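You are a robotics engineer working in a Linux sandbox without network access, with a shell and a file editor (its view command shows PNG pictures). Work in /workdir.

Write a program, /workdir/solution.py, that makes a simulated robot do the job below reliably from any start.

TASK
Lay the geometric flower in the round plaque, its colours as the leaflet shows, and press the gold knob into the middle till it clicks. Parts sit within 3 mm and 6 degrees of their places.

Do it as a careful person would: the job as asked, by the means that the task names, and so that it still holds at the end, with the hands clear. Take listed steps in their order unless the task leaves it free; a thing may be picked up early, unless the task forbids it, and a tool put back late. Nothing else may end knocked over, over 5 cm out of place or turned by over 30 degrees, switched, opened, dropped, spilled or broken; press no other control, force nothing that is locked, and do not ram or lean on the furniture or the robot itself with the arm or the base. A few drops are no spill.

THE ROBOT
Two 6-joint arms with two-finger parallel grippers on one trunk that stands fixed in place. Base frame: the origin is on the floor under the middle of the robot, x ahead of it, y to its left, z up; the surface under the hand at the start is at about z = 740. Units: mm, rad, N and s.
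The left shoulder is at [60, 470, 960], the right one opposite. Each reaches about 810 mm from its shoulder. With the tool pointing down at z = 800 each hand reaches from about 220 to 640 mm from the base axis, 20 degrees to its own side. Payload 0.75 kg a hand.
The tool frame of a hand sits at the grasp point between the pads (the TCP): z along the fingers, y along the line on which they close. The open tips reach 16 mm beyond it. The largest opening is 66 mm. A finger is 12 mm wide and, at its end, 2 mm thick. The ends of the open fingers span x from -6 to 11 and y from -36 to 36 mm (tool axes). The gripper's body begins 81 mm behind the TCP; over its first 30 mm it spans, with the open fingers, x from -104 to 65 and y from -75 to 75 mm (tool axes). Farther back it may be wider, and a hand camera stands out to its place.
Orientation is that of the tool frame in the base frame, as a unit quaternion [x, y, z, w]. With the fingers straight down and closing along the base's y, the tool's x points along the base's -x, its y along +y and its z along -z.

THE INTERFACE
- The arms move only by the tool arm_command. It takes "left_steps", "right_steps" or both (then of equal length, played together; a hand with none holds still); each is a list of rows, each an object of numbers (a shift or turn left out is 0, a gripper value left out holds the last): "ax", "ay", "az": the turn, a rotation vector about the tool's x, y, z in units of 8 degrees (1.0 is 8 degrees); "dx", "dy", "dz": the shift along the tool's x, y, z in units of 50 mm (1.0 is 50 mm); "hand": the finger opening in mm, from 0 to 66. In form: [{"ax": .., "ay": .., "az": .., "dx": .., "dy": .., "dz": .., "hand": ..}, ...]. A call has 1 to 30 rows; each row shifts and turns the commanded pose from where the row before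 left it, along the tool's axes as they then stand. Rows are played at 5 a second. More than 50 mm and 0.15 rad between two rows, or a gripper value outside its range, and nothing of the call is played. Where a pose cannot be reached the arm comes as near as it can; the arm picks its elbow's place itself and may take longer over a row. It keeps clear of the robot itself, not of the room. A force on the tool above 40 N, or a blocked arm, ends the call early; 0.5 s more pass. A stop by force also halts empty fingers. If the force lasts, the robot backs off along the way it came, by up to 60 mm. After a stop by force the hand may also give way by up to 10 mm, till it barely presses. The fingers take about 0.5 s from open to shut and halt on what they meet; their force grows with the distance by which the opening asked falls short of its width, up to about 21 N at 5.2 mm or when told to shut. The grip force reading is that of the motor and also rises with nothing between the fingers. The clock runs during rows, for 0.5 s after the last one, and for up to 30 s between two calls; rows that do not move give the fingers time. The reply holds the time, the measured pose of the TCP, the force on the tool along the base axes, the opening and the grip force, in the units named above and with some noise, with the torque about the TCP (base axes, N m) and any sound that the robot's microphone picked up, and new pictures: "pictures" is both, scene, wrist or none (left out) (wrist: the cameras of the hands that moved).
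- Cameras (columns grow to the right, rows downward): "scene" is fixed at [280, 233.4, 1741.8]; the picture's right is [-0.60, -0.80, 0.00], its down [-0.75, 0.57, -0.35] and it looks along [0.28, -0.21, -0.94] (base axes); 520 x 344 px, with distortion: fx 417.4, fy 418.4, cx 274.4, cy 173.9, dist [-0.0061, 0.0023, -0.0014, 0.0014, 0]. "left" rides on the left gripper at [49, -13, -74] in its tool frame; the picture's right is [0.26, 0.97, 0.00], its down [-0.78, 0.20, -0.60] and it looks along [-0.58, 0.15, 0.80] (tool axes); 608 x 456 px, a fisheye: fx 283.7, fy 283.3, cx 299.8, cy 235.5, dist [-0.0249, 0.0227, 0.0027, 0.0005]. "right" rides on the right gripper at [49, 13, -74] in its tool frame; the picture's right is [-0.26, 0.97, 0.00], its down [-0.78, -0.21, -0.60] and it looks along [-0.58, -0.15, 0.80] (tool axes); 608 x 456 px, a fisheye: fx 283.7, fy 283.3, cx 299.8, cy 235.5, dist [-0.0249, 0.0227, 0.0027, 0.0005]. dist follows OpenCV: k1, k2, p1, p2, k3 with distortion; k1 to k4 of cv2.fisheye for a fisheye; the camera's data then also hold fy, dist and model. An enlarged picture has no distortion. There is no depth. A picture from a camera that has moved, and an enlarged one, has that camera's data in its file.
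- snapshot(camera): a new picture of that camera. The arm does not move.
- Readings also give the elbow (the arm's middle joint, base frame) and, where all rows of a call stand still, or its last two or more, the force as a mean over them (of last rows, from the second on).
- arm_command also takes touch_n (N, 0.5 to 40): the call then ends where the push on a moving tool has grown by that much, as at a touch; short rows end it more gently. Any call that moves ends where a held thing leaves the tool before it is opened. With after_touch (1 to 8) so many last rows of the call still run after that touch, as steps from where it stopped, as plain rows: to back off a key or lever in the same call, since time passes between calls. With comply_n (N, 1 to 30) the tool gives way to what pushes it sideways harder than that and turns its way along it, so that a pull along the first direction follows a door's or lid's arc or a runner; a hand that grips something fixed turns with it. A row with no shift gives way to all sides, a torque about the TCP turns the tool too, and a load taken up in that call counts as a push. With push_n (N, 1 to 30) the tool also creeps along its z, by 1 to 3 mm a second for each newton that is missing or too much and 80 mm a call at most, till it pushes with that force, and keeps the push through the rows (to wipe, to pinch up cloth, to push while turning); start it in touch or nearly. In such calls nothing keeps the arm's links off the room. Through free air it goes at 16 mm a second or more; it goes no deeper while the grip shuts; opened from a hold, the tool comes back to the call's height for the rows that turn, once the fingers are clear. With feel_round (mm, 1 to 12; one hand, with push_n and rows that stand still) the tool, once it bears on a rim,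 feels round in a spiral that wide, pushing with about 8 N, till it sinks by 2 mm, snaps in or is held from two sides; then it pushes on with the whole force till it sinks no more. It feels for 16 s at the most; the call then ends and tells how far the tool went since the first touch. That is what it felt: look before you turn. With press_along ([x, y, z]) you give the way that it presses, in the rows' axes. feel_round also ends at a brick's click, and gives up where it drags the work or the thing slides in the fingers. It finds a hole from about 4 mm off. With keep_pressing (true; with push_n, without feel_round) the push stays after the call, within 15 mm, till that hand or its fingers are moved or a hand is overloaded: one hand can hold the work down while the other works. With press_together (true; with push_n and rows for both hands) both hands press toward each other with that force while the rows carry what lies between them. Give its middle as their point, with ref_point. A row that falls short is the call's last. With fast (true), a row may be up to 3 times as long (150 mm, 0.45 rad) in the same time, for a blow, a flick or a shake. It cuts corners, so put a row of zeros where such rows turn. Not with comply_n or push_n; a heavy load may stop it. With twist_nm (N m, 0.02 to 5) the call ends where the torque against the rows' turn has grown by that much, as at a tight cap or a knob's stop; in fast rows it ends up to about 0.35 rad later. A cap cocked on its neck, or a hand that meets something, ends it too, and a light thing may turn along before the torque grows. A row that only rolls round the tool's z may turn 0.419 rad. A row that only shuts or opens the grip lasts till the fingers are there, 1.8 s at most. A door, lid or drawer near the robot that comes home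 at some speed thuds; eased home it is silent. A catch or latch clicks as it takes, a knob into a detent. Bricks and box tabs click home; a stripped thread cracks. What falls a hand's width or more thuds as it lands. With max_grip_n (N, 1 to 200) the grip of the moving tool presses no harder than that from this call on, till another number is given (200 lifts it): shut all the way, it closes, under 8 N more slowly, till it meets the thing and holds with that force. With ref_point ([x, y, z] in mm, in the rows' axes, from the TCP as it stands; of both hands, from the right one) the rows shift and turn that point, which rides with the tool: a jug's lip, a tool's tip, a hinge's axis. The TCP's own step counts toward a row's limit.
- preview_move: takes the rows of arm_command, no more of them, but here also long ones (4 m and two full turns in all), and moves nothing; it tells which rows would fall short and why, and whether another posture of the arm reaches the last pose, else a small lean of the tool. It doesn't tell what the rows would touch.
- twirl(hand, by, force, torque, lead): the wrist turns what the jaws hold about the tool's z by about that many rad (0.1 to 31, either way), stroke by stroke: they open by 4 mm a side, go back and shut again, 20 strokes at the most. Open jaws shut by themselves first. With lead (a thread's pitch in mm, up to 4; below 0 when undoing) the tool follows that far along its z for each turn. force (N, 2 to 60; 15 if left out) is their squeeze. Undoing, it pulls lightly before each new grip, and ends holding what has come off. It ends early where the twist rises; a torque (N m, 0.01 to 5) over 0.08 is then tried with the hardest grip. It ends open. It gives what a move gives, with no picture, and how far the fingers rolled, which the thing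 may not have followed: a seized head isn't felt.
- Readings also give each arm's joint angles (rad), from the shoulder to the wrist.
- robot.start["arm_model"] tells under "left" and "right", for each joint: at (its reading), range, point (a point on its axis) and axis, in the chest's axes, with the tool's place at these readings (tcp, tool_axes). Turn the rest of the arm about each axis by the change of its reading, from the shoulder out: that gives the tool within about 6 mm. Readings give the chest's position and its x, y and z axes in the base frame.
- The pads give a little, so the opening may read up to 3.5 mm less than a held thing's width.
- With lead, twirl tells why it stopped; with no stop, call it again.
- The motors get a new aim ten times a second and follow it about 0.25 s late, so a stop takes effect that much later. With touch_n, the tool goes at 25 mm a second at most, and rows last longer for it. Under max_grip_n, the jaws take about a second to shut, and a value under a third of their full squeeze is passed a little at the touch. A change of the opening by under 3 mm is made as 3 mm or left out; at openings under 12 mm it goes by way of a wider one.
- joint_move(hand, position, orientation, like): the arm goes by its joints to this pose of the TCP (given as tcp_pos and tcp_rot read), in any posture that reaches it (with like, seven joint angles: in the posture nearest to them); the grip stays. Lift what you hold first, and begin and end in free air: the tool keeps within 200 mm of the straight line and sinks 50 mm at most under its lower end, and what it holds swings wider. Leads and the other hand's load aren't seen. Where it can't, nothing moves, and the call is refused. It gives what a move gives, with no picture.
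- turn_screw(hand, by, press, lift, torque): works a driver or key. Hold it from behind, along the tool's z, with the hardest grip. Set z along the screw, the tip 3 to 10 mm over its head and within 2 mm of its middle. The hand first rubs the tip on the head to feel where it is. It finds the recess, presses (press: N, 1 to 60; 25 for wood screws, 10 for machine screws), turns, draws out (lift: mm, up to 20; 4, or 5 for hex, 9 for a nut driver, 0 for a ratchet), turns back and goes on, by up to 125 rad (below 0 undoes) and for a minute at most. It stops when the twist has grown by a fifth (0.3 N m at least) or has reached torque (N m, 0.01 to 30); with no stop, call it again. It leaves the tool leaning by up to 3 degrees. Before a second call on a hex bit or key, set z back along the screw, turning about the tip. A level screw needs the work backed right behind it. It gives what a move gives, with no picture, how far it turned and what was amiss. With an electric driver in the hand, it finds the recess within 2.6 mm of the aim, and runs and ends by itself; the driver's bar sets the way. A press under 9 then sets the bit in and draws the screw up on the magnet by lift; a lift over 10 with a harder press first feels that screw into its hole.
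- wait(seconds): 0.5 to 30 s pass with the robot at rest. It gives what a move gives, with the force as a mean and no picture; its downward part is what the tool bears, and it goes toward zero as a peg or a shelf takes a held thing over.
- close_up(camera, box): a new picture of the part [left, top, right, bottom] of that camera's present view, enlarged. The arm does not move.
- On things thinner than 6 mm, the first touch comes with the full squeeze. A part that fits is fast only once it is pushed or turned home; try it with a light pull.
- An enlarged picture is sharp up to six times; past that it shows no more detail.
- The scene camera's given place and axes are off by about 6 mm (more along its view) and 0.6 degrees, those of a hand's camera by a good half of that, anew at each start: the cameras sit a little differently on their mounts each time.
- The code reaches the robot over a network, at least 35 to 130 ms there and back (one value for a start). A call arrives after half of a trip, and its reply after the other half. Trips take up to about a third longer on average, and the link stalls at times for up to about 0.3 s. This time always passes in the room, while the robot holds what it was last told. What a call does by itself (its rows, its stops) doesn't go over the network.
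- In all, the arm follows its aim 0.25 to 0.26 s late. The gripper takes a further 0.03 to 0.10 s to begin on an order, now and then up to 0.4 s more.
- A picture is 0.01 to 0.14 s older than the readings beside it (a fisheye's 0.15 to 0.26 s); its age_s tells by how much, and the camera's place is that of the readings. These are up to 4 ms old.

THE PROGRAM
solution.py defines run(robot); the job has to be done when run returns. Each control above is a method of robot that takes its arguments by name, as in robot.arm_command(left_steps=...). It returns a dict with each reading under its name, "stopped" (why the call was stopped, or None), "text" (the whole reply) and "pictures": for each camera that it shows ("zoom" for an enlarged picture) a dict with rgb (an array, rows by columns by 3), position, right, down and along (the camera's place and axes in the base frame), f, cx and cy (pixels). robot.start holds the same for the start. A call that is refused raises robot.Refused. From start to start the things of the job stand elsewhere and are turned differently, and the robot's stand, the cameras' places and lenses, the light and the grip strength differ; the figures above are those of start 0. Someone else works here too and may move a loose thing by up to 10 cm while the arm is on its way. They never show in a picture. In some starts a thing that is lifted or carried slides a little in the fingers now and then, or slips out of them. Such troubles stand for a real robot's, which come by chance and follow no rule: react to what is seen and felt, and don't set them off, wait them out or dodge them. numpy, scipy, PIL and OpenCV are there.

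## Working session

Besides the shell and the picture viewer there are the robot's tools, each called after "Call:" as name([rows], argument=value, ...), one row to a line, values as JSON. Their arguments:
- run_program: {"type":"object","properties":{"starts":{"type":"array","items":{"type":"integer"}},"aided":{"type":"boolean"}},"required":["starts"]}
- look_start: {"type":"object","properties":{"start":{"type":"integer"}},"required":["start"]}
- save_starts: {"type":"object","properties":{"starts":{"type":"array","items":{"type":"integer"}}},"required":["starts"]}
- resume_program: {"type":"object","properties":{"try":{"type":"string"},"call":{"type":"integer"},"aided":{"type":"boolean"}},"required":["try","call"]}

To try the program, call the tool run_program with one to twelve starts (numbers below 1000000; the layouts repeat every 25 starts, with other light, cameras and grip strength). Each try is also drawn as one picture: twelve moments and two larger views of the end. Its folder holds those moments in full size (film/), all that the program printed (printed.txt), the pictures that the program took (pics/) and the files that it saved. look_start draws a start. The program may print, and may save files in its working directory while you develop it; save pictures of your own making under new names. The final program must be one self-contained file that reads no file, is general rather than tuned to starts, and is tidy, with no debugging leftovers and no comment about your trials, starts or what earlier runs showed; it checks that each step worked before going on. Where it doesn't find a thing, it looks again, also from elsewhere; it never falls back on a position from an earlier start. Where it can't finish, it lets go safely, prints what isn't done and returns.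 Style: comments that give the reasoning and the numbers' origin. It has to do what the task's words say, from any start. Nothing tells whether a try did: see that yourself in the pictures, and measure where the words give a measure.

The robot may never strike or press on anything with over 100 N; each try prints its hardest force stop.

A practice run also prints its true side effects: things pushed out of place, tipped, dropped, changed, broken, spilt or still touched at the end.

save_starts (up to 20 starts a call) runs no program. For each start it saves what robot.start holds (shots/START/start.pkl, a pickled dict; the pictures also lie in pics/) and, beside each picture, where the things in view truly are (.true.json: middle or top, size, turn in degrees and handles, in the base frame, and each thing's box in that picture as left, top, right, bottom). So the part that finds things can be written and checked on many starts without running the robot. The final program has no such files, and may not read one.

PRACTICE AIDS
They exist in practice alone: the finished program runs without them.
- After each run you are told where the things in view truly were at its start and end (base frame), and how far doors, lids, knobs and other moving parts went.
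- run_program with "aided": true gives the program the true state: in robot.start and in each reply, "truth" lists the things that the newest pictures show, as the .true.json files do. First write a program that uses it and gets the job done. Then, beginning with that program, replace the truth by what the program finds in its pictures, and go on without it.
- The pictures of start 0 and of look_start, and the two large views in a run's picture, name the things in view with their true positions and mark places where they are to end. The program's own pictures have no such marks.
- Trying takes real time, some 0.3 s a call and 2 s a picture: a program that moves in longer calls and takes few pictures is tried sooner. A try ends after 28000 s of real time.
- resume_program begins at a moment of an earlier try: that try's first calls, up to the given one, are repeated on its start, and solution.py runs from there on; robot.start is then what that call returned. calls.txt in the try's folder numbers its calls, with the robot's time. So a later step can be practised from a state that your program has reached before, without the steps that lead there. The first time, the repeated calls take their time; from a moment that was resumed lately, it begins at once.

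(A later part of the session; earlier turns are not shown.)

```bash
sed -n 860,1300p /workdir/solution.py
```

```text
    @property
    def lag(self):
        return self.read.p - self.aim.p

    def route(self, start, end, step):
        """Poses on a straight line; the roll is blended against the arm's plane, so never through its stop."""
        roll = self.roll(start)
        rolled = self.roll(end) - roll
        lean = turn_vector(swing(start.R[:, 2], end.R[:, 2]))
        swung = wrap(self.bearing(self.wrist(end)) - self.bearing(self.wrist(start))) + rolled
        count = math.ceil(max(1, np.linalg.norm(end.p - start.p) / step, math.hypot(swung, *lean) / 0.115))
        poses = []
        for s in np.arange(1, count + 1) / count:
            p, fingers = start.p + s * (end.p - start.p), turn(s * lean) @ start.R[:, 2]
            poses.append(Pose(tool_axes(self.bearing(p - self.hand * fingers) + roll + s * rolled, fingers), p))
        return poses

    def rows(self, aims):
        """Rows of arm_command that lead through these aims, one a row unless that passes 50 mm or 0.15 rad."""
        rows, last = [], self.aim
        for aim in aims:
            step = last.inv() @ aim
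            spin = turn_vector(step.R)
            parts = math.ceil(max(1, np.linalg.norm(spin) / 0.145, np.linalg.norm(step.p) / 48))
            for k in range(parts):
                values = np.r_[turn(-spin * k / parts) @ step.p / 50, np.degrees(spin) / 8] / parts
                rows.append(dict(zip(("dx", "dy", "dz", "ax", "ay", "az"), map(float, values))))
            last = aim
        return rows

    def move(self, pose, step=35, grip=None, rest=0):
        """Send the aim to a pose, for moves in free air where a centimetre does not matter."""
        play({self: self.route(self.aim, self.reading(pose), step)}, grip, rest)
        if rest:
            self.learn_sag(1)

    def steer(self, *poses, force=None, step=8, grip=None):
        """Bring the tool itself, not just its aim, through these poses; force is what it shall push with there.

        The force comes from the joints' own give, so the tool moves on by force / stiffness if nothing holds it.
        """
        reads, aims, slack = [self.read], [], self.slack
        for pose in poses:
            reads += self.route(reads[-1], self.reading(pose), step)
        for last, read in zip(reads, reads[1:]):
            # A joint that has to turn by more than a milliradian is dragged to the far side of its band.
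            slack = np.clip(slack - self.joint_changes(last, read) / 0.001, -1, 1)
            bend = 0 if force is None else self.jacobian(read)[:3].T @ force / STIFFNESS
            aims.append(self.bent(read, bend - self.sag - slack * self.dead_band(read)))
        play({self: aims}, grip, rest=3)
        if force is None:
            self.learn_sag(0.6)

    def learn_sag(self, weight):
        """In free air, what friction does not explain of the lag is sag; 0.05 rad is more than any payload makes."""
        sag = self.joint_changes(self.aim, self.read) - self.slack * self.dead_band(self.read)
        self.sag += weight * (sag / max(1, abs(sag).max() / 0.05) - self.sag)

    def feel_down(self, most):
        """After a move downward, go on down till the hand stops following; False if it met nothing.

        The arm gives by 1 mm for 2.3 N, so steps of 4 mm end with a push of 6 to 15 N.
        """
        for _ in range(math.ceil(most / 4)):
            height = self.read.p[2]
            play({self: [self.aim.shifted(-4 * EZ)]}, rest=3)
            if height - self.read.p[2] < 1.5:
                return True
        return False

    def set_grip(self, width):
        play({self: []}, min(66, width), rest=2)

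    def look(self, box=None):
        """A picture of the hand's camera; its pose is the true one as far as it is known."""
        picture = self.link.picture(self.side, box, self.white)
        picture.read = picture.pose @ self.mount.inv()
        picture.tool = self.true(picture.read)
        picture.pose = picture.tool @ self.camera_mount(self.errors)
        return picture


def play(moves, grip=None, rest=0):
    """Send one arm or both through their aims; rest rows of standing still let them catch up."""
    rows = {arm: arm.rows(aims) for arm, aims in moves.items()}
    count = max(map(len, rows.values())) + rest
    for arm_rows in rows.values():
        arm_rows += [{"dx": 0.0} for _ in range(count - len(arm_rows))]
        if grip is not None:
            arm_rows[0]["hand"] = float(grip)
    link = next(iter(moves)).link
    for k in range(0, count, 30):
        reply = link.call("arm_command", **{arm.side + "_steps": rows[arm][k:k + 30] for arm in moves})
        for arm in moves:
            arm.take(reply)
        if reply["stopped"] or "out of reach" in reply["text"]:
            # After a stop, the next rows count from where the hand is.
            for arm in moves:
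                arm.aim = arm.read
            raise Trouble(reply["stopped"] or "a hand fell short of its way")
    for arm, aims in moves.items():
        for aim in aims:
            arm.slack = np.clip(arm.slack - arm.joint_changes(arm.aim, aim) / arm.dead_band(aim), -1, 1)
            arm.aim = aim


def fit_errors(arm, views, plaque, touch=None):
    """Set the arm's errors so that all views agree on one plaque pose, and the tips lie on it at the touch.

    The spreads follow the robot's data: a few degrees in all, a few millimetres, 0.4 degrees for the camera.
    A view of the plaque is good to 0.5 mm and 0.1 degrees; each one's largest miss is returned in these units.
    """
    spread = np.r_[[0.04] * 6, [6.0] * 3, 0.007, 0.007, 0.001, [3.0] * 3]

    def misses(errors):
        mount, out = arm.camera_mount(errors), []
        for read, seen in views:
            camera = arm.true(read, errors) @ mount
            expected = plaque @ seen.inv()
            out += [(camera.p - expected.p) / 0.5, turn_vector(camera.R @ expected.R.T) / 0.002]
        if touch:
            out.append([(mount @ touch).inv()(FINGERTIP)[2] / 0.1])
        return np.concatenate(out + [errors / spread])

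    fit = least_squares(misses, arm.errors, x_scale=spread, loss="soft_l1", f_scale=2)
    arm.errors = fit.x
    return abs(fit.fun[:6 * len(views)]).reshape(-1, 6).max(1)


# Views of the plaque as (ahead, aside, height, roll, lean). The first is high, where large errors matter least.
# They differ in every joint, most of all in the roll, which tells the camera's mount from the wrist.
CALIBRATION_VIEWS = ((-30, 0, 180, 0, 0), (-40, 0, 120, 0.5, 0), (0, 60, 90, -2, 0), (20, 0, 80, 0, 0.25),
                     (0, -60, 90, 2, 0), (-70, 0, 70, 0.6, -0.1), (0, 0, 70, -0.6, 0))


def calibrate(arm, plaque):
    """Find where the hand and its camera truly are, from several views of the plaque and one touch on it."""
    arm.errors = np.zeros(15)
    bearing = arm.bearing(plaque.p)
    out, side = level(bearing), level(bearing + math.pi / 2)
    middle = plaque.p - out * max(0, apart(plaque.p, arm.shoulder) - 545)  # as far out as the hand stays upright
    views, misses = [], []
    for ahead, aside, height, roll, lean in CALIBRATION_VIEWS:
        point = middle + ahead * out + aside * side + height * EZ
        point[0] = max(point[0], 300)
        arm.move(arm.reaching(point, bearing + roll, 0.03, lean), grip=66, rest=3)
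        picture = arm.look()
        # Each view improves the errors, so that the next one needs less of a search.
        seen = see_plaque(picture, plaque, (25, 12, 0) if views else (75, 40, 20))
        if seen:
            if arm.white is None:
                arm.white = grout_white(picture, seen)
            views.append((picture.read, picture.pose.inv() @ seen))
            misses = fit_errors(arm, views, plaque)
    while len(views) > 5 and max(misses) > 4:
        del views[np.argmax(misses)]
        misses = fit_errors(arm, views, plaque)
    if len(views) < 5 or max(misses) > 8:
        raise Trouble("the views of the plaque do not agree")
    # The views leave the fingertips' height open by about 7 mm, as the camera's mount is not exact.
    # They are set down on the olive ring, which has flat tiles 30 mm wide between the pockets.
    spots = [p for p in (plaque(89 * level(k * SIXTH)) for k in range(6)) if p[0] > 300]
    spot = min(spots, key=lambda p: apart(p, arm.shoulder))
    top = arm.tips_at(spot, heading(plaque.p - spot), 0.1)
    arm.steer(top.shifted(EZ * 35), top.shifted(EZ * 10), step=15, grip=20)
    if not arm.feel_down(28):
        raise Trouble("the fingers did not touch the plaque")
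    picture = arm.look()
    seen = see_plaque(picture, plaque, (0, 10))
    if seen is None:
        raise Trouble("the plaque is not where it was seen")
    arm.move(top.shifted(EZ * 70), grip=66)
    fit_errors(arm, views, plaque, touch=picture.pose.inv() @ seen)


# ---------------------------------------------------------------- The view from above

# The stretch of table in which things are looked for: all that the arms can reach.
WORK_X = (215, 810)
BOARD_Z = TABLE_Z + 5  # parts lie on boards 6 mm thick, or half off them


class SceneCamera:
    """The fixed camera. Its given pose is put right once, by the plaque lying level on the table."""

    def __init__(self, link):
        self.link, self.fix, self.white = link, Pose(), None
        self.whole = Picture(link.start["pictures"]["scene"])

    def look(self, points=None):
        """The whole view, or the part around these points enlarged."""
        box = None
        if points is not None:
            uv = self.whole.pixels((self.fix @ self.whole.pose).inv()(points))
            size = np.array(self.whole.rgb.shape[1::-1])
            low = np.clip(uv.min(0), 0, size - 40)
            box = np.r_[low, np.clip(uv.max(0), low + 40, size)]
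        picture = self.link.picture("scene", box, self.white)
        picture.pose = self.fix @ picture.pose
        return picture

    def area(self, xs, ys):
        return self.look(np.array([(x, y, TABLE_Z + 14) for x in xs for y in ys]))

    def plaque(self, yaw, filled):
        """The plaque's pose, with a yaw near this one, and an enlarged picture of it; or None."""
        rough = search_plaque(self.look(), PLAQUE_Z, np.array([250, 700]), np.array([-280, 320]), yaw, filled)
        picture = self.area(*(rough.p[k] + np.array([-135, 135]) for k in (0, 1)))
        pose, agree = fit_plaque(picture, picture.pose.inv() @ rough, (6, 5, 4, 4, 2.5, 1.5, 0.8, 0.6))
        seen = picture.pose @ pose
        if agree < AGREE_PLENTY or seen.tilt > 0.1 or abs(seen.p[2] - PLAQUE_Z) > 45:
            return None
        # From a metre off, the distance is the least certain: the plaque is slid along the view to its known height.
        view = seen.p - picture.pose.p
        plaque = flattened(seen.shifted(view * (PLAQUE_Z - seen.p[2]) / view[2]))
        if self.white is None:
            picture.white = self.white = grout_white(picture, seen)
            self.fix = plaque @ seen.inv()
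        # In the picture handed on, the plaque lies exactly at the pose that is reported.
        picture.pose = plaque @ pose.inv()
        return plaque, picture

    def parts(self):
        """All parts in view, as (kind, rough pose), best first, from three enlarged and overlapping strips."""
        found = []
        for middle in (-370, 0, 370):
            ys = middle - 230, middle + 230
            picture = self.area(WORK_X, ys)
            for petal in PETALS:
                found += spot_parts(picture, petal.colour, WORK_X, ys, BOARD_Z)
        parts = []
        for kind, pose, _ in sorted(found, key=lambda f: -f[2]):
            if all(apart(pose.p, other.p) > SAME_PLACE for _, other in parts):
                parts.append((kind, pose))
        return parts

    def wood(self, plaque):
        """Points of the boards, which are redder and less blue than the table."""
        picture = self.look()
        view = TopView(picture, picture.pose.inv() @ Pose.flat(0, 0, BOARD_Z), (230, 730), (-480, 560), 5.0)
        r, g, b = np.moveaxis(np.log(view.rgb / self.white + 0.04), -1, 0)
        off_plaque = np.linalg.norm(view.xy - plaque.p[:2], axis=2) > PLAQUE_RADIUS + 8
        mask = ((r - g > 0.06) & (b - g < -0.12) & off_plaque).astype(np.uint8)
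        return view.xy[cv2.morphologyEx(mask, cv2.MORPH_OPEN, np.ones((4, 4))) > 0]


def parking_poses(arm, eye):
    """Folded poses of an arm, first those that hide least of the work from the eye."""
    work = np.array([[530, 330], [530, 110], [530, -110], [530, -330], [370, 0]])

    def hidden(pose):
        elbow = arm.joints(pose)[2][0]
        points = np.array([pose.p, pose([-104, 0, -95]), arm.wrist(pose), (elbow + arm.wrist(pose)) / 2, elbow])
        shadow = eye + (points - eye) * (eye[2] - TABLE_Z) / np.maximum(eye[2] - points[:, 2:], 1)
        return np.maximum(0, 300 - np.linalg.norm(shadow[:, None, :2] - work, axis=2)).sum()

    bearings = -arm.sign * np.radians([0, 25, 50, 70])
    return sorted((Pose(tool_axes(b), arm.shoulder + 220 * level(b) + EZ * 80) for b in bearings), key=hidden)


# The leaflet leans against the wall behind the work. This plane only serves to undo the slant of the view:
# the flower is searched for all over it. Its print is 93 mm across, the plaque 248.
LEAFLET_X, LEAFLET_Z, LEAFLET_LEAN = 808.0, 873.0, 0.56
PAGE_X, PAGE_Y = (-190, 60), (-340, 340)
PRINT_SCALE = 93 / 248


def leaflet_plane(y, yaw=0.0):
    """A frame on the page, with x up the page: the print lies in it as the plaque lies before the robot."""
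    return Pose(turn(EZ * yaw) @ turn(EY * (LEAFLET_LEAN - math.pi / 2)), (LEAFLET_X, y, LEAFLET_Z))


def printed_flower(yaw, pitch):
    """How dark the finished flower is printed: white paper, pale mosaic, strong parts."""
    scale = PRINT_SCALE / pitch
    half = int(1.06 * PLAQUE_RADIUS * scale)
    image = np.zeros((2 * half + 1, 2 * half + 1), np.uint8)
    cv2.circle(image, (half, half), round(PLAQUE_RADIUS * scale), 80, -1, cv2.LINE_AA)
    for outline, place in POCKETS:
        corners = (Pose.flat(0, 0, 0, yaw) @ place)(lifted(outline))[:, :2] * scale + half
        cv2.fillConvexPoly(image, np.int32(16 * corners), 200, cv2.LINE_AA, 4)
    return image.astype(np.float32)


def read_flower(picture, y, pitch=1.5):
    """The leaflet's finished flower as its turn and the kind of part in each pocket, or None."""
    matches = []
    for leaflet_yaw in np.arange(-5, 6) * 0.05:
        view = TopView(picture, picture.pose.inv() @ leaflet_plane(y, leaflet_yaw), PAGE_X, PAGE_Y, pitch)
        dark = -np.log(view.rgb.min(2) + 8)
        for yaw in np.arange(12) * SIXTH / 12:
            drawn = printed_flower(yaw, pitch)
            _, score, _, corner = cv2.minMaxLoc(cv2.matchTemplate(dark, drawn, cv2.TM_CCOEFF_NORMED))
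            matches.append((score, view, yaw, np.add(corner, len(drawn) // 2)))
    score, view, yaw, middle = max(matches, key=lambda match: match[0])
    spots = Pose.flat(*middle, 0, yaw)([place.p * PRINT_SCALE / pitch for _, place in POCKETS[:12]])
    colours = np.array([cv2.getRectSubPix(view.rgb, (3, 3), (x, y)).mean((0, 1)) for x, y, _ in spots])
    kinds = []
    for ring, (first, second) in ((colours[:6], (YELLOW, TEAL)), (colours[6:], (BLUE, GREEN))):
        likeness = colour_contrast(ring, first.colour) - colour_contrast(ring, second.colour)
        ranked = np.sort(likeness)
        # There are three parts of each colour, so the ring has to fall into two clear threes.
        if score < 0.5 or ranked[3] - ranked[2] < max(0.3, 0.4 * np.ptp(ranked)):
            return None
        kinds += [first if value > ranked[2] else second for value in likeness]
    return yaw, kinds + [KNOB]


# ---------------------------------------------------------------- Ways to take a part and to put it in

# The fingertips end this far over a part's bottom, so they stay 2.5 mm over the plaque when it is in its pocket.
TIP_HEIGHT = POCKET_DEPTH + 2.5
# Points of an open finger, from its pad outward: it tapers from 9 mm to 3 mm over its last 26 mm.
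FINGER = np.array([(x, y, z) for x in (-7, 2, 11) for z, thick in ((16, 3), (8, 5), (0, 7), (-10, 9))
                   for y in (0, thick)], float)


def grasp_pose(flip, pitch):
    """The tool in a part's frame: pads on its flats, leaning along its length."""
    R = turn(EY * pitch) @ tool_axes(flip)
    return Pose(R, EZ * (TIP_HEIGHT + 3 * abs(math.sin(pitch))) - R @ FINGERTIP)


class Grasp:
    """A way to take a part: the tool in the part's frame as it comes, and once the pads have squared the part.

    twist and roll are what the pads have to square; gap is the room beside each open finger.
    The cost is 0 for an upright, square grasp with 8 mm of room, and about 3 for one that is just tolerable.
    """

    def __init__(self, kind, flip, pitch, yaw, twist, roll, gap):
        self.key, self.lengthwise = (flip, pitch), yaw != 0 and not kind.round
        self.hold = grasp_pose(flip, pitch)
        if self.lengthwise:
            # A pointed end that misses the pad shoots the part away, so the pads reach 4 mm past the points.
            self.hold = Pose(turn(EZ * yaw)) @ self.hold @ Pose(p=4 * EZ)
        extent = (lifted(kind.outline) @ turn(EZ * (yaw + twist)))[:, 1]
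        self.opening = min(66.0, np.ptp(extent) + 2 * gap)
        middle = level(yaw + twist + math.pi / 2) * (extent.max() + extent.min()) / 2
        R = turn(EZ * (yaw + twist)) @ turn(EX * roll) @ grasp_pose(flip, pitch).R
        self.approach = Pose(R, self.hold(FINGERTIP) + middle - R @ FINGERTIP)
        self.cost = 3 * pitch ** 2 + 4 * abs(twist) + 7 * abs(roll) + 3 * self.lengthwise + 0.15 * (8 - gap)


@functools.lru_cache(maxsize=None)
def all_grasps(kind):
    """Cheapest first. A petal turns square between closing pads from 20 degrees off.

    Its pointed ends give no such hold: taken lengthwise, it is only carried to a better place.
    """
    flips, pitches = (0, math.pi), np.radians(np.arange(-56, 57, 4))
    if kind is KNOB:
        # The camera is kept 25 degrees or more off the knob's axis, so that the rim shows how it is held.
        ways, flips, pitches = [(yaw, 0, 0) for yaw in np.arange(18) * math.pi / 9], (0,), pitches[pitches < 0.1]
    else:
        ways = ([(0, twist, roll) for twist in (0, -0.17, 0.17, -0.35, 0.35) for roll in (0, -0.17, 0.17)]
                + [(math.pi / 2, 0, roll) for roll in (0, -0.12, 0.12)])
    choices = itertools.product(flips, pitches, ways, (8, 4.5))
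    return sorted((Grasp(kind, flip, pitch, *way, gap) for flip, pitch, way, gap in choices), key=lambda g: g.cost)


def body_is_clear(tool, top):
    return tool(GRIPPER_BODY)[:, 2].min() > top


def body_keeps_off(tool, plaque, parts):
    """Whether the hand's body, where it is too low to pass over them, stays beside the plaque and these parts."""
    body = tool(GRIPPER_BODY)
    return all(apart(point, plaque.p) > PLAQUE_RADIUS + 30 and all(apart(point, pose.p) > 60 for _, pose in parts)
               for point in body[body[:, 2] < PLAQUE_Z + 20])


def finger_room(tool, opening, parts):
    """Least sideways distance between the open fingers and these parts."""
    points = tool(np.vstack([(FINGER + [0, opening / 2, 0]) * [1, side, 1] for side in (-1, 1)]))
    room = 99.0
    for kind, pose in parts:
        local = pose.inv()(points)
        local = local[local[:, 2] < kind.height + 4]
        room = ((local[:, None, :2] - kind.outline) * kind.normals).sum(2).max(1).min(initial=room)
    return room


class Seat:
    """A part's way into a pocket: pointed end first, like a foot into a shoe. nose is that end's side of x.

    The pocket leaves 0.5 mm a side, and the arm comes to rest about 1 mm from where it is sent. But held
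    back by 4 mm, a dipped point has over 2 mm of room a side; pushed forward, it is centred by the pocket's
    corner, and as the part comes level its sides follow.
    """

    def __init__(self, kind, index, yaw, nose):
        self.index, self.nose = index, nose
        self.place = POCKETS[index][1] @ Pose.flat(0, 0, 0, yaw)
        self.length = (kind.outline[:, 0] * nose).max()
        # With the point 4.5 mm deep, the part's widest place then meets the rim.
        self.tilt = min(0.15, 4.5 / (self.length + 5))
        self.back = 3.0 if kind.round else 4.0

    def pose(self, tilt, back, depth):
        """The part in the plaque's frame, with these shares of the tilt and the way back, and its point so deep."""
        point = [self.nose * (self.length - self.back * back), 0, -depth]
        tipped = Pose(turn(EY * self.nose * self.tilt * tilt), point)
        return self.place @ tipped @ Pose(p=[-self.nose * self.length, 0, 0])


def all_seats(kind, index):
    """The knob may go in at each sixth of a turn: the fingers then stand between the petals' points."""
    if kind.turns == 1:
        return [Seat(kind, index, 0, -1)]
    turns = 6 if kind is KNOB else 2
    return [Seat(kind, index, k * 2 * math.pi / turns, nose) for k in range(turns) for nose in (-1, 1)]


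def strain(arm, tool):
    """The cost of a nearly straight elbow, with which the arm follows its aim badly."""
    return 0.02 * max(0, arm.stretch(tool) - 570)


def best_seat(arm, plaque, seats, hold):
    """The seat that a part, held like this, can be brought into with the hand most upright; or None."""
    best, least = None, math.inf
    for seat in seats:
        tools = [plaque @ seat.pose(*stage) @ hold for stage in ((1, 1, 3), (0, 0, POCKET_DEPTH))]
        cost = max(math.pi - tool.tilt + strain(arm, tool) for tool in tools) + 0.05 * abs(arm.roll(tools[1]))
        if cost < least and all(body_is_clear(tool, PLAQUE_Z + 20) and arm.reaches(tool, 0.06) for tool in tools):
            best, least = seat, cost
    return best


def choose_grasp(arm, kind, pose, others, plaque, seats):
    """The cheapest grasp, whether it leads straight into a seat (else the part is laid down nearer), and its cost."""
    leads, best = {}, (None, False, 99.0)
    neighbours = [(other, place) for other, place in others if apart(place.p, pose.p) < 90]
    for grasp in all_grasps(kind):
        if grasp.cost >= best[2]:
            break
        tool = pose @ grasp.approach
        if not (body_is_clear(tool, BOARD_Z + 7) and arm.reaches(tool, 0.01)):
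            continue
```

```bash
sed -n 1300,1700p /workdir/solution.py
```

```text
            continue
        # The last 15 mm of reach take the shoulder near its stop, or the hand's body below the parts' tops.
        easy = body_is_clear(tool, TABLE_Z + 28) and arm.reaches(tool, 0.03)
        if not (easy or body_keeps_off(tool, plaque, others)):
            continue
        if not grasp.lengthwise and grasp.key not in leads:
            leads[grasp.key] = best_seat(arm, plaque, seats, grasp.hold) is not None
        direct = not grasp.lengthwise and leads[grasp.key]
        squeeze = max(0, 4 - finger_room(tool, grasp.opening, neighbours))
        cost = grasp.cost + 3 * (not direct) + 3 * (not easy) + strain(arm, tool) + 0.6 * squeeze
        if cost < best[2]:
            best = grasp, direct, cost
    return best


# ---------------------------------------------------------------- What is known of the table

# At this height of the fingertips, a held part passes 13 mm over one that lies loose on the plaque.
CARRY_Z = PLAQUE_Z + 38
# A hand can grasp up to 735 mm from its shoulder, and the view from above is some 15 mm off.
# What shows beyond that is print on the leaflet.
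GRASP_REACH = 750


def raised(pose, z):
    """A tool pose moved straight up or down so that its fingertips are at this height."""
    return pose.shifted(EZ * (z - pose(FINGERTIP)[2]))


class Table:
    """The arms, the cameras, and what is known of the things on the table."""

    def __init__(self, robot):
        self.link = Link(robot)
        self.arms = self.left, self.right = Arm(self.link, "left"), Arm(self.link, "right")
        self.scene = SceneCamera(self.link)
        self.parked = {}  # arm: which of its parking poses it is in
        self.plaque = self.home = self.goal = None  # where the plaque is, was found, and is worked on
        self.pattern = []  # the kind of part that belongs in each pocket
        self.seated = set()  # the pockets in which the right part has been seen
        self.clicks_before_knob = math.inf
        self.loose, self.wood = [], np.zeros((0, 2))
        self.missed = []  # places from which a part could not be taken
        self.draws, self.drawn = 0, 0  # how often the plaque was to be drawn in, and was
        self.stale = True  # whether things may have moved since the last look from above

    @property
    def clicked(self):
        """Whether a click was heard since the knob came to its hole."""
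        return self.link.clicks > self.clicks_before_knob

    def pocket(self, index):
        return self.plaque @ POCKETS[index][1]

    def open_pockets(self, kind):
        return [k for k, wanted in enumerate(self.pattern) if wanted is kind and k not in self.seated]

    def is_laid(self, pose):
        return any(apart(pose.p, self.pocket(k).p) < SAME_PLACE / 2 for k in self.seated)

    def known_parts(self):
        return self.loose + [(self.pattern[k].sunk, self.pocket(k)) for k in self.seated]

    def support(self, point):
        """Height of what a loose part lies on, to within 6 mm."""
        return PLAQUE_Z - 2 if apart(point, self.plaque.p) < PLAQUE_RADIUS else BOARD_Z

    def other(self, arm):
        return self.right if arm is self.left else self.left

    def nearest_arm(self, point):
        return min(self.arms, key=lambda arm: apart(point, arm.shoulder))

    def distance(self, point):
        return apart(point, self.nearest_arm(point).shoulder)

    def lift(self, arm):
        if arm.pose(FINGERTIP)[2] < CARRY_Z - 4:
            arm.steer(raised(arm.pose, CARRY_Z), step=12)

    def let_go(self, arm):
        """Take the load off the arm, so that it doesn't spring aside, open a little, and rise."""
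        if arm.pose(FINGERTIP)[2] < CARRY_Z - 4:
            arm.steer(arm.pose, force=NO_FORCE)
        if arm.width > 5:
            arm.set_grip(arm.width + 7)
        arm.load = None
        self.lift(arm)

    def park(self, arm, choice=0):
        if self.parked.get(arm) == choice:
            return
        self.lift(arm)
        home = parking_poses(arm, self.scene.whole.pose.p)[choice]
        # Never lower than the start on the way: beside the table there may be furniture.
        above = home.shifted(EZ * max(0, arm.aim.p[2] - home.p[2]))
        play({arm: arm.route(arm.aim, above, 45) + [home]}, grip=66, rest=2)
        self.parked[arm] = choice

    def unpark(self, arm):
        """Come forward high over the table's edge, clear of the robot's stand."""
        if self.parked.pop(arm, None) is not None:
            point = np.array([380, 0.6 * arm.shoulder[1], TABLE_Z + 200])
            arm.move(Pose(tool_axes(arm.bearing(point)), point), step=45, rest=2)

    def use(self, arm):
        """Clear the way for this arm."""
        self.park(self.other(arm))
        self.unpark(arm)
        return arm

    def travel(self, arm, pose, grip=None):
        """Over everything on the table to a point above this pose."""
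        self.lift(arm)
        arm.steer(raised(pose, max(pose(FINGERTIP)[2], CARRY_Z)), step=35, grip=grip)

    def lookouts(self):
        """Pictures from high above the table by the hands' cameras, for what the scene camera misses."""
        for arm in self.arms:
            for x, y in ((340, 110), (430, 330), (330, 290)):
                self.lift(self.use(arm))
                arm.move(arm.reaching(np.array([x, y * arm.sign, TABLE_Z + 210]), 0.0, 0.06), grip=66, rest=3)
                yield arm.look()

    def find_plaque(self):
        """The plaque and a picture of it: from above with the arms folded in several ways, else by a hand's camera."""
        yaw = self.plaque.yaw if self.plaque else 0.0
        for choice in range(4):
            for arm in self.arms:
                self.park(arm, choice)
            found = self.scene.plaque(yaw, self.seated)
            if found:
                return found
        for picture in self.lookouts():
            middle = Pose.flat(np.mean(WORK_X), picture.pose.p[1], PLAQUE_Z, yaw)
            seen = see_plaque(picture, middle, (np.ptp(WORK_X) / 2,), self.seated)
            if seen:
                picture.pose = flattened(seen) @ seen.inv() @ picture.pose
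                for arm in self.arms:
                    self.park(arm)
                if self.scene.white is None:
                    self.scene.white = grout_white(self.scene.look(), flattened(seen))
                return flattened(seen), picture
        raise Trouble("the plaque is not in sight")

    def survey(self):
        """Fold the arms away, find the plaque and the loose parts, and check the laid ones."""
        self.plaque, picture = self.find_plaque()
        self.seated = {k for k in self.seated
                       if self.clicked and self.pattern[k] is KNOB or lies_in(picture, self.pattern[k], self.pocket(k))}
        self.wood, self.loose = self.scene.wood(self.plaque), []
        self.add_loose(self.scene.parts(), self.scene.whole.pose.p)
        self.stale = False

    def add_loose(self, parts, eye):
        """Note parts that were spotted as if on a board. On the plaque they are 15 mm higher, so nearer to the eye."""
        for kind, pose in parts:
            view = eye - pose(EZ * kind.height / 2)
            higher = pose.shifted(view * 15 / view[2])
            if apart(higher.p, self.plaque.p) < PLAQUE_RADIUS:
                pose = higher
            known = self.is_laid(pose) or any(apart(pose.p, other.p) < SAME_PLACE for _, other in self.loose)
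            if not known and self.distance(pose.p) < GRASP_REACH:
                self.loose.append((kind, pose))

    def find(self, picture, kind, rough, reach):
        """The pose of a part that lies on its bottom within reach of a rough pose, by a hand's picture; or None.

        A right fit agrees on three quarters of the edge or more, a wrong one on less than half.
        """
        xs, ys = (rough.p[k] + np.array([-reach - 40, reach + 40]) for k in (0, 1))
        spotted = [pose for other, pose, _ in spot_parts(picture, kind.colour, xs, ys, self.support(rough.p))
                   if other is kind]
        best, most, enough = None, 0.55, 0.78 if kind.round else 0.87
        for pose in [rough] + sorted(spotted, key=lambda pose: apart(pose.p, rough.p)):
            # A fit that began far off may stop half way; a second one from there ends it.
            for _ in range(1 if kind.round else 2):
                # A part that was found where it was expected is not given up for a clearer one beside it.
                limit = SAME_PLACE if best and most > 0.7 else reach
                if most < enough and apart(pose.p, rough.p) < min(reach, limit):
                    pose, share = measure_part(picture, kind, pose)
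                    # A free tilt lets a wrong fit match more edge, so it has to show more.
                    share -= 0.17 * (pose.tilt > 0.06)
                    if share > most and pose.tilt < 0.6 and not self.is_laid(pose):
                        best, most = pose, share
        return best

    def see_plaque(self, picture):
        """The plaque as this hand's picture has it. Used as it is, it cancels what is left of the arm's errors."""
        plaque = see_plaque(picture, self.plaque, (0, 25), self.seated)
        if plaque is None:
            raise Trouble("the plaque is not where it was seen")
        self.plaque = flattened(plaque)
        return plaque


# ---------------------------------------------------------------- Moving the plaque

def segment_distances(points, a, b):
    s = np.clip((points - a) @ (b - a) / ((b - a) @ (b - a) + 1e-9), 0, 1)
    return np.linalg.norm(points - a - s[:, None] * (b - a), axis=1)


def working_place(table):
    """Where the plaque should lie for the arms to reach all pockets, with a free way there.

    At x = 362, as the arms read it, the hands that work at its near rim just keep clear of the robot's stand.
    """
    near = Pose(POINTING_DOWN, [362, 0, PLAQUE_Z])
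    least = 2 * near.p[0] - np.mean([arm.reading(near).p[0] for arm in table.arms])
    obstacles = np.vstack([table.wood] + [pose(lifted(kind.outline))[:, :2] for kind, pose in table.loose])
    rings = [(table.nearest_arm(pose.p), WIDE_RING if kind.turns == 1 else SLIM_RING + 20)
             for kind, pose in table.loose]

    def cost(goal):
        gap = segment_distances(obstacles, table.plaque.p[:2], goal).min(initial=999) - PLAQUE_RADIUS
        return max((apart(goal, arm.shoulder) + ring for arm, ring in rings), default=0) + 2 * max(0, 14 - gap)

    goals = (np.array([least + x, y]) for x in range(0, 40, 6) for y in sorted(range(-60, 70, 5), key=abs))
    return Pose.flat(*min(goals, key=cost), PLAQUE_Z, table.plaque.yaw)


def pushing_pose(arm, tips, drawing):
    """For drawing, the hands turn their narrow camera sides to each other; for pushing, the cameras face the plaque."""
    return arm.tips_at(tips, arm.sign * (1.1 if drawing else 0.1), 0.06)


def set_fingers(table, spots, drawing):
    """Lower each hand's closed fingertips at its spot in the plaque's frame.

    For drawing they go onto a pocket's floor, for pushing half way down the rim.
    """
    plaque = table.plaque
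    for arm, spot in zip(table.arms, spots):
        table.unpark(arm)
        table.travel(arm, pushing_pose(arm, plaque(spot) + EZ * 50, drawing), grip=66)
    for arm, spot in zip(table.arms, spots):
        arm.steer(pushing_pose(arm, plaque(spot) + EZ * 28, drawing))
        seen = table.see_plaque(arm.look())
        if apart(seen.p, plaque.p) > 20:
            raise Trouble("the plaque has been moved")
        top = pushing_pose(arm, seen(spot), drawing)
        arm.steer(top.shifted(EZ * 16), grip=0)
        if drawing:
            arm.steer(top.shifted(-EZ * POCKET_DEPTH), force=-3 * EZ, step=5)
        else:
            arm.steer(top.shifted(-EZ * PLAQUE_HEIGHT / 2), force=NO_FORCE, step=5)
        if arm.pose.p[2] > top.p[2] - POCKET_DEPTH / 2:
            raise Trouble("the fingers came down on the plaque's top")


def slide(table, goal, drawing):
    """Move the plaque to a goal with both hands' fingertips, against its friction of about 15 N.

    One arm alone is too soft across its plane for that; two brace each other. They still trail by
    centimetres, so each stroke adds what is missing. It ends early if a finger slips off or an arm is held back.
    """
    arms = table.arms

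    def tips():
        return np.array([arm.pose(FINGERTIP) for arm in arms])

    starts = tips()
    ways = (goal @ table.plaque.inv())(starts) - starts
    ways += 10 * unit(ways)  # the room between the fingers and what they push on
    # Pushing runs along the arms' stiff planes, where long strokes would drive the force up to the robot's stop.
    stroke = 25 if drawing else 11
    length = np.linalg.norm(ways, axis=1).max()
    leans = [pushing_pose(arm, start, drawing).R for arm, start in zip(arms, starts)]
    for count in range(int(1.7 * length / stroke) + 6):
        now = tips()
        done, risen = ((now - starts) * ways).sum() / (ways * ways).sum() * length, (now - starts)[:, 2]
        forces = np.array([arm.force for arm in arms])
        slipped = risen.max() > 7 or drawing and risen.min() < -7
        if done > length - 3 or slipped or max(np.linalg.norm(arm.lag) for arm in arms) > 62:
            break
        wanted = starts + ways * min(1, (done + stroke) / length)
        # The plaque fixes the distance between the hands, so they are moved as one rigid body.
        spin = wrap(heading(wanted[0] - wanted[1]) - heading(now[0] - now[1]))
        strokes = (wanted - now).mean(0) + 0.5 * spin * np.cross(EZ, now - now.mean(0))
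        if drawing:
            # The first pull lifts upright fingers by 2 mm, and leaning ones ride up the pocket's wall as on a ramp.
            # To press them down any further would only add friction.
            strokes[:, 2] = [-(1 + 12 * (math.pi - arm.pose.tilt)) * (count < 2) for arm in arms]
        else:
            # The strokes shrink as the force nears the robot's stop at 40 N. An arm that pushes outward also
            # bears down, which adds to the plaque's friction: the aim rises to keep that near 5 N.
            strokes *= np.clip((36 - np.linalg.norm(forces, axis=1).max()) / 14, 0.3, 1)
            strokes[:, 2] = np.clip(0.25 * (forces[:, 2] - 5) - 0.3 * risen, -1.5, 2)
        moves = {}
        for k, arm in enumerate(arms):
            lean = pushing_pose(arm, wanted[k], drawing).R
            change, leans[k] = turn_vector(lean @ leans[k].T), lean
            moves[arm] = [Pose(turn(s * change) @ arm.aim.R, arm.aim(FINGERTIP) + s * strokes[k]) @ Pose(p=-FINGERTIP)
                          for s in (1 / 3, 2 / 3, 1)]
        play(moves, rest=2)
    # The load is taken off before the fingers rise, or they would spring forward.
    play({arm: arm.route(arm.aim, arm.read.shifted(-3 * unit(way)), 15) for arm, way in zip(arms, ways)}, rest=2)
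    play({arm: [arm.aim.shifted(EZ * z) for z in (15, 30, 45, 60)] for arm in arms})
    table.stale = True


def draw_in(table):
    """Draw the plaque to its working place by two empty outer pockets. True once it is there, or as near as it gets."""
    plaque = table.plaque
    if not table.drawn:
        table.home, table.goal = plaque, working_place(table)
    travel = table.goal.p - plaque.p
    spots = [POCKETS[k][1]([8, 0, 0]) for k in range(6, 12) if k not in table.seated]
    pairs = [(a, b) for a in spots for b in spots if (plaque(a) - plaque(b))[1] > 150]  # a hand is 150 mm wide
    # Each further draw gains less, so the goal widens.
    there = np.linalg.norm(travel) < 15 + 10 * table.drawn and abs(wrap(plaque.yaw - table.goal.yaw)) < 0.3
    if there or not pairs or table.draws >= 6:
        return True
    table.draws += 1

    def cost(pair):
        """The arms pull best side by side and at about 530 mm from their shoulders."""
        points = plaque(pair) + travel / 2
        return sum(abs(apart(p, arm.shoulder) - 530) for p, arm in zip(points, table.arms)) + 0.3 * np.ptp(points[:, 0])

    set_fingers(table, min(pairs, key=cost), drawing=True)
    table.drawn += 1
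    slide(table, table.goal, drawing=True)
    return False


def push_back(table):
    """Push the plaque back to where it was found. True once it is there, well within the task's 5 cm."""
    if table.home is None or apart(table.home.p, table.plaque.p) < 35:
        return True
    travel = table.home.p - table.plaque.p
    if abs(heading(travel)) > 1.2:
        raise Trouble("the plaque lies beside or beyond its place, where the hands cannot push it from")
    behind = math.pi + np.clip(0.6 * heading(travel), -0.3, 0.3) - table.plaque.yaw
    # At 50 degrees to each side the fingers cradle the disc, and each arm pushes along its stiff plane.
    # They go farther round where the robot's stand leaves them no room there.
    for spread in np.radians([50, 56, 62, 68]):
        spots = [(PLAQUE_RADIUS + 14) * level(behind + side * spread) for side in (-1, 1)]
        if all(arm.reaches(Pose(tool_axes(arm.sign * 0.1), table.plaque(spot) - 6 * EX), 0.07)
               for arm, spot in zip(table.arms, spots)):
            break
    set_fingers(table, spots, drawing=False)
    slide(table, table.plaque.shifted(travel), drawing=False)
    return False


# ---------------------------------------------------------------- Laying the parts

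BETWEEN_FINGERS = [170, 70, 430, 330]  # the box of a hand's picture that shows a held part


class Load:
    """A part in a hand: its pose in the tool's frame, where it lay, and whether it has run into something."""

    def __init__(self, kind, pose, origin):
        self.kind, self.pose, self.origin, self.bumped = kind, pose, origin, False


def is_holding(arm):
    return arm.load is not None and arm.width > 10  # no part is thinner than 16 mm


def same_turn(kind, pose, yaw):
    """The same part, with its frame turned by its symmetry to lie nearest to this yaw."""
    off = wrap(yaw - pose.yaw)
    return pose @ Pose.flat(0, 0, 0, off if kind.round else off - wrap(off, 2 * math.pi / kind.turns))


def pick(table, arm, kind, pose, grasp):
    """Take a part and lift it. A last look from 22 mm above the grasp leaves little room for the arm's errors."""
    table.travel(arm, pose @ grasp.approach, 66)
    arm.steer((pose @ grasp.approach).shifted(EZ * 22), step=12)
    seen = table.find(arm.look(), kind, pose, 15)
    if seen is None:
        raise Trouble(f"a {kind.name} is not where it was seen")
    seen = same_turn(kind, seen, pose.yaw)
    if abs(wrap(seen.yaw - pose.yaw)) > 0.25:
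        raise Trouble(f"a {kind.name} has been turned")
    target = seen @ grasp.approach
    if not arm.reaches(target, 0.005):
        # Only a changed tilt can cause this, and the tilt is the least certain part of the pose.
        target = Pose(pose.R, seen.p) @ grasp.approach
    arm.steer(target.shifted(EZ * 14), grip=grasp.opening)
    arm.steer(target, step=5)
    # Friction makes small corrections overshoot, so a small miss is let be. Too low holds better than too high,
    # and matters only in a pocket, where the fingertips have to stay over the rim.
    for _ in range(3):
        miss = arm.pose.p - target.p + 0.7 * EZ
        if np.linalg.norm(miss[:2] if grasp.lengthwise and miss[2] < 0 else miss) > 2.7:
            arm.steer(target)
    if arm.pose.p[2] > target.p[2] + 3.5:
        raise Trouble(f"a {kind.name} or something beside it is under a finger")
    middle = arm.pose.inv()(seen([0, 0, TIP_HEIGHT]))
    arm.set_grip(0)
    # The pads give by up to 3.5 mm.
    if not kind.width - 5 < arm.width < (60 if grasp.lengthwise else kind.width + 3):
        raise Trouble(f"a {kind.name} did not come between the fingers")
    R = grasp.hold.R.T
    arm.load = Load(kind, Pose(R, (middle * [1, grasp.lengthwise, 1]) - R @ EZ * TIP_HEIGHT), seen)
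    table.lift(arm)
```

```bash
sed -n 1700,2069p /workdir/solution.py
```

```text
    table.lift(arm)


def see_load(arm):
    """Measure anew how the part sits, as it may have slid. False if it does not sit square between the pads."""
    load = arm.load
    if not is_holding(arm):
        raise Trouble(f"a {load.kind.name} slipped out of the fingers")
    picture = arm.look(BETWEEN_FINGERS)
    pose, share = measure_held(picture, load.kind, load.pose, load.bumped)
    if share > 0.5:
        load.pose = pose
    return share > 0.4


def insert(table, arm, seat):
    """Bring the held part to the floor of its pocket, by the seat's way. Returns whether it went in.

    Part and plaque are measured by the same camera from the same place, so the camera's errors cancel.
    """
    nose = EX * seat.nose * seat.length

    def tool(*stage):
        return plaque @ seat.pose(*stage) @ arm.load.pose.inv()

    def part():
        return (plaque @ seat.place).inv() @ arm.pose @ arm.load.pose

    def point():
        return part()(nose) - nose

    def hover(height, slack):
        for _ in range(4):
            if apart(arm.pose.p, tool(1, 1, -height).p) < slack:
                return True
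            arm.steer(tool(1, 1, -height))
        return apart(arm.pose.p, tool(1, 1, -height).p) < slack + 0.7

    plaque = table.plaque
    table.travel(arm, tool(1, 1, -20))
    if not see_load(arm):
        return False
    plaque = table.see_plaque(arm.look())
    # The laid parts stand 11 mm high, with 4 mm or more between them and the next one.
    if not hover(18, 4):
        return False
    arm.steer(tool(1, 1, -4))
    see_load(arm)
    plaque = table.see_plaque(arm.look())
    if not hover(4, 1.3):
        return False
    arm.load.bumped = True
    # The point dips in and is pushed forward. A few newtons guide the part, and do not turn it in the pads.
    ahead = (plaque @ seat.place).R[:, 0] * seat.nose
    arm.steer(tool(1, 1, min(3.5, seat.tilt * seat.length)), force=NO_FORCE, step=3)
    if point()[2] > -1.2:
        arm.steer(tool(1, 1, 3), force=-1.5 * EZ)
    arm.steer(tool(1, 0, 4), force=2.5 * ahead - 1.5 * EZ, step=2)
    for down in (3, 6):
        if apart(point(), np.zeros(2)) > 5:
            return False  # the point has not caught in the pocket's corner
        arm.steer(tool(0.75, 0, 5), tool(0.5, 0, POCKET_DEPTH), force=2.5 * ahead - down * EZ, step=2)
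        if part().p[2] < -POCKET_DEPTH / 2:
            break
    if apart(point(), np.zeros(2)) > 3.5:
        return False
    arm.steer(tool(0.25, 0, POCKET_DEPTH), tool(0, 0, POCKET_DEPTH), force=ahead - 5 * EZ)
    # With one end on the rim, its middle stays half a pocket's depth too high.
    return part().p[2] < -POCKET_DEPTH / 2 - 0.5


SPINS = sorted(np.arange(-6, 7) * 0.5, key=abs)


def free_spots(table, arm):
    """Bare places on the table near an arm: first those well off the plaque, which may have been moved."""
    spots = [np.array([x, y * arm.sign, TABLE_Z]) for x in range(280, 420, 25) for y in range(170, 440, 25)]
    # A part reaches 37 mm from its middle, and the open fingers as far.
    spots = [spot for spot in spots
             if apart(spot, table.plaque.p) > PLAQUE_RADIUS + 60 and apart(spot, arm.shoulder) > 310
             and np.linalg.norm(table.wood - spot[:2], axis=1).min(initial=99) > 40
             and all(apart(spot, pose.p) > 75 for _, pose in table.loose)]
    return sorted(spots, key=lambda spot: (apart(spot, table.plaque.p) < PLAQUE_RADIUS + 130, apart(spot, arm.pose.p)))


def put_down(table, arm):
    """Lay the held part where the arm can take it with an upright hand, or else where it lay."""
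    load, arm.load = arm.load, None
    hold, yaw = load.pose.inv(), (arm.pose @ load.pose).yaw - arm.bearing(arm.pose.p)
    # A part that lay tilted may have to be let go so, on its edge, for the hand's body to clear the table.
    tilted = Pose(turn(-EZ * load.origin.yaw) @ load.origin.R, EZ * load.origin.tilt * load.kind.width / 2)
    places = (Pose.flat(*spot, yaw + spin + arm.bearing(spot)) @ tilt
              for tilt in (Pose(), tilted) for spot in free_spots(table, arm) for spin in SPINS)
    place = next((p for p in places if body_is_clear(p @ hold, TABLE_Z + 6) and arm.reaches(p @ hold, 0.1)
                  and body_keeps_off(p @ hold, table.plaque, table.loose)), load.origin)
    table.travel(arm, place @ hold)
    arm.steer((place @ hold).shifted(EZ * 8))
    arm.steer(place @ hold, force=-2 * EZ, step=4)
    table.let_go(arm)
    table.loose.append((load.kind, place))


def take_askew(table, arm, kind, rough, pictures):
    """Take a part that lies on its side or leans on something, across the narrow way of its patch of colour."""
    floor = table.support(rough.p)
    patch = find_patch(pictures, kind.colour, np.r_[rough.p[:2], floor + 10], table.known_parts())
    if patch is None:
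        raise Trouble(f"a {kind.name} is not where it was seen")
    middle, yaw, width = patch
    bearing = arm.bearing(middle)
    target = arm.tips_at(np.r_[middle[:2], floor + 9], bearing + wrap(yaw - bearing, math.pi), 0.03)
    table.travel(arm, target, min(66, width + 22))
    arm.steer(target.shifted(EZ * 32))
    arm.steer(target.shifted(EZ * 16))
    if arm.feel_down(16):
        arm.steer(arm.pose.shifted(EZ * 2), force=NO_FORCE)
    arm.set_grip(0)
    arm.load = Load(kind, target.inv() @ Pose.flat(*middle[:2], floor, yaw), rough)
    if not is_holding(arm):
        raise Trouble(f"a {kind.name} did not come between the fingers")
    arm.steer(raised(arm.pose, CARRY_Z + 10), step=12)


def lay_flat(table, arm):
    """Set such a part down on the bare table, where it can be found again lying flat.

    Held by its faces, it is let go at a lean of 43 degrees: a petal on its side tips over from 34 degrees on.
    """
    lean = 0.75 if arm.width < PART_HEIGHT + 4 else 0.0

    def is_clear(tool):
        return (arm.reaches(tool, 0.15) and arm.reaches(raised(tool, CARRY_Z + 10), 0.15)
                and body_keeps_off(tool, table.plaque, table.loose))

    tools = (Pose(tool_axes(arm.bearing(spot) + spin) @ turn(EX * side * lean), spot + EZ * 8) @ Pose(p=-FINGERTIP)
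             for spot in free_spots(table, arm) for spin in SPINS for side in (1, -1))
    tool = next(filter(is_clear, tools), None)
    if tool is None:
        raise Trouble("there is no room to lay a part down")
    arm.steer(raised(tool, CARRY_Z + 10), step=30)
    arm.steer(tool.shifted(EZ * 24))
    arm.feel_down(26)
    arm.steer(arm.pose, force=NO_FORCE)
    arm.set_grip(arm.width + 9)
    arm.load = None
    arm.steer(arm.pose @ Pose(p=-35 * EZ))
    table.stale = True


def check_seat(table, arm, kind, seat):
    """Look at a laid part slantwise and across its length, as that shows an end left on the rim."""
    place = table.plaque @ seat.place
    bearing = arm.bearing(place.p)
    yaw = bearing + wrap(place.yaw + math.pi / 2 - bearing, math.pi)
    table.travel(arm, arm.tips_at(place.p - 45 * level(yaw) + EZ * (CARRY_Z - PLAQUE_Z), yaw, 0.03), 66)
    picture = arm.look()
    place = table.see_plaque(picture) @ seat.place
    # With one side on the hole's rim, the knob leans by 12 degrees or more.
    askew = kind.round and (place.inv() @ measure_part(picture, kind.sunk, place)[0]).tilt > 0.12
    if askew or not lies_in(picture, kind, place):
        raise Trouble(f"a {kind.name} does not lie in its pocket")


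def choose_part(table, kind):
    """Take a loose part off the list, and name its arm: one on the plaque first, else the nearest."""
    def misses(pose):
        return sum(apart(pose.p, place) < SAME_PLACE for place in table.missed)

    def candidates():
        return [pose for other, pose in table.loose if other is kind]

    if all(misses(pose) > 1 for pose in candidates()):
        for picture in table.lookouts():
            spotted = spot_parts(picture, kind.colour, WORK_X, picture.pose.p[1] + np.array([-260, 260]), BOARD_Z)
            table.add_loose([(other, pose) for other, pose, _ in spotted], picture.pose.p)
            if any(misses(pose) <= 1 for pose in candidates()):
                break
    if not candidates():
        raise Trouble(f"no loose {kind.name} is in sight and within reach")
    rough = min(candidates(), key=lambda pose: (misses(pose), -table.support(pose.p), table.distance(pose.p)))
    table.loose = [(other, pose) for other, pose in table.loose if pose is not rough]
    return table.nearest_arm(rough.p), rough


def plan_grasp(table, arm, kind, pose):
    """The grasp for a part, and the seat that it leads into; no seat if the part has to be laid down nearer first."""
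    plans = []
    # The far pockets leave least choice of grasp, so they get the near parts, which leave most.
    pockets = sorted(table.open_pockets(kind), key=lambda k: -apart(table.pocket(k).p, arm.shoulder))
    for rank, index in enumerate(pockets):
        seats = all_seats(kind, index)
        grasp, direct, cost = choose_grasp(arm, kind, pose, table.known_parts(), table.plaque, seats)
        covered = any(apart(other.p, table.pocket(index).p) < 35 for _, other in table.loose)
        plans.append((cost + 0.5 * rank + 9 * covered, grasp, direct, seats))
    cost, grasp, direct, seats = min(plans, key=lambda plan: plan[0])
    if grasp is None:
        raise Trouble(f"a {kind.name} lies out of reach")
    return grasp, best_seat(arm, table.plaque, seats, grasp.hold) if direct else None


def lay(table, kind):
    """Bring one loose part of a kind into one of its pockets, or else to a place where it can be held better."""
    arm, rough = choose_part(table, kind)
    table.missed.append(rough.p)  # till it is in the hand; after a trouble, another part is then tried first
    pictures = []
    # The part is looked for from 70 mm above, or as near to that as the arm gets, and if need be from the side too.
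    bearing = arm.bearing(rough.p)
    above = rough.p + EZ * 70 - level(bearing) * max(0, apart(rough.p, arm.shoulder) - 705)
    for aside in (0, 1.3 * arm.sign):
        table.travel(table.use(arm), arm.reaching(above, bearing + aside, 0.03), 66)
        pictures.append(arm.look())
        pose = table.find(pictures[-1], kind, rough, 70)
        if pose:
            break
    else:
        take_askew(table, arm, kind, rough, pictures)
        lay_flat(table, arm)
        return
    # If what was found is a neighbour, the part that was looked for takes its place on the list.
    table.loose = [(other, rough if other is kind and apart(place.p, pose.p) < SAME_PLACE else place)
                   for other, place in table.loose]
    grasp, seat = plan_grasp(table, arm, kind, pose)
    pick(table, arm, kind, pose, grasp)
    table.missed.pop()
    if kind is KNOB:
        table.clicks_before_knob = table.link.clicks
    if not (seat and any(insert(table, arm, seat) for _ in range(3))):
        put_down(table, arm)
        return
    table.let_go(arm)
    if not (kind is KNOB and table.clicked):
        check_seat(table, arm, kind, seat)
    table.seated.add(seat.index)


KNOB_TOP = PART_HEIGHT + Knob.DOME - POCKET_DEPTH


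def press_knob(table):
    """Press on the seated knob with closed fingertips, harder and harder, till it clicks. True if it has."""
    if table.clicked:
        return True
    arm = table.use(min(table.arms, key=lambda arm: (arm in table.parked, apart(table.plaque.p, arm.shoulder))))
    table.travel(arm, arm.tips_at(table.plaque.p + EZ * 50, None, 0.1), 66)
    dome = arm.tips_at(table.see_plaque(arm.look())(EZ * KNOB_TOP), None, 0.1)
    arm.steer(dome.shifted(EZ * 12), grip=0)
    for _ in range(3):
        arm.steer(dome.shifted(EZ * 5))
        if apart(arm.pose.p, dome.p) < 1.5:
            break
    arm.steer(dome, force=-3 * EZ, step=3)
    touch = arm.pose
    # Push fits take 5 to 45 N, and the robot stops by itself at 40. Fingers that sink by 8 mm have slid off the dome.
    for force in range(8, 44, 5):
        arm.steer(touch, force=-force * EZ)
        if table.clicked or arm.pose.p[2] < touch.p[2] - 8:
            break
    table.let_go(arm)
    table.stale = True
    return table.clicked


# ---------------------------------------------------------------- The job

def free_hands(table):
    """Lay down what a hand still holds, and bring the fingers clear of the work."""
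    for arm in table.arms:
        if is_holding(arm):
            put_down(table, arm)
        elif arm not in table.parked:
            table.let_go(arm)


def persist(table, tries, step, *arguments):
    """Repeat a step till it says that it is done. After any trouble, free the hands and look afresh."""
    troubles = 0
    for _ in range(tries):
        try:
            if table.stale:
                free_hands(table)
                table.survey()
            if step(table, *arguments):
                return
            troubles = 0
        except FAULTS as trouble:
            print("Looking again:", trouble)
            troubles, table.stale = troubles + 1, True
            if troubles >= min(tries, 10):  # by then each part of a kind has been tried three times
                raise
    raise Trouble("a step did not come to its end")


def read_leaflet(table):
    """Learn which colour belongs in which pocket. The plaque looks the same after a sixth of a turn."""
    y = table.plaque.p[1]

    def pictures():
        yield table.scene.look(leaflet_plane(y)([(up, across, 0) for up in PAGE_X for across in PAGE_Y]))
        yield table.scene.look()
        yield from table.lookouts()

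    for picture in pictures():
        flower = read_flower(picture, y)
        if flower:
            yaw, table.pattern = flower
            table.plaque = nearest_turn(table.plaque, yaw)
            return True
    raise Trouble("the leaflet cannot be read")


def calibrate_arm(table, arm):
    """A plaque that was moved meanwhile would pass for an error of the arm, so it is looked for once more."""
    calibrate(table.use(arm), table.plaque)
    if apart(table.find_plaque()[0].p, table.plaque.p) > 6:
        raise Trouble("the plaque has been moved")
    return True


def lay_next(table, kinds):
    """Lay one more part, in the leaflet's order: the inner ring, the outer one, the knob. True when none is left."""
    kind = next((kind for kind in kinds if table.open_pockets(kind)), None)
    if kind is None:
        return True
    if draw_in(table):
        lay(table, kind)
    return False


def make_flower(table):
    persist(table, 4, read_leaflet)
    for arm in table.arms:
        persist(table, 4, calibrate_arm, arm)
    # Each part may take three rounds or so. The looks from above between the stages check all pockets again,
    # and what has come out is laid anew.
    table.stale = True
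    persist(table, 45, lay_next, PETALS)
    table.stale = True
    persist(table, 14, lay_next, KINDS)
    persist(table, 4, press_knob)
    persist(table, 8, lay_next, KINDS)


def put_back(table):
    table.stale = True
    persist(table, 5, push_back)


def withdraw(table):
    """Whatever went before, the hands end empty and folded away."""
    free_hands(table)
    for arm in table.arms:
        if arm not in table.parked:
            table.park(arm)


def run(robot):
    table = Table(robot)
    for stage, failure in ((make_flower, "Giving up"), (put_back, "The plaque is not back in its place"),
                           (withdraw, "The hands may not be clear")):
        try:
            stage(table)
        except FAULTS as trouble:
            print(f"{failure}: {trouble}")
    missing = [kind.name for kind in KINDS for _ in table.open_pockets(kind)]
    if missing or not table.pattern:
        print("Not laid:", ", ".join(missing) or "all parts")
    if not table.clicked:
        print("The knob has not clicked.")
    elif not missing:
        print("The flower is laid and the knob has clicked.")
```

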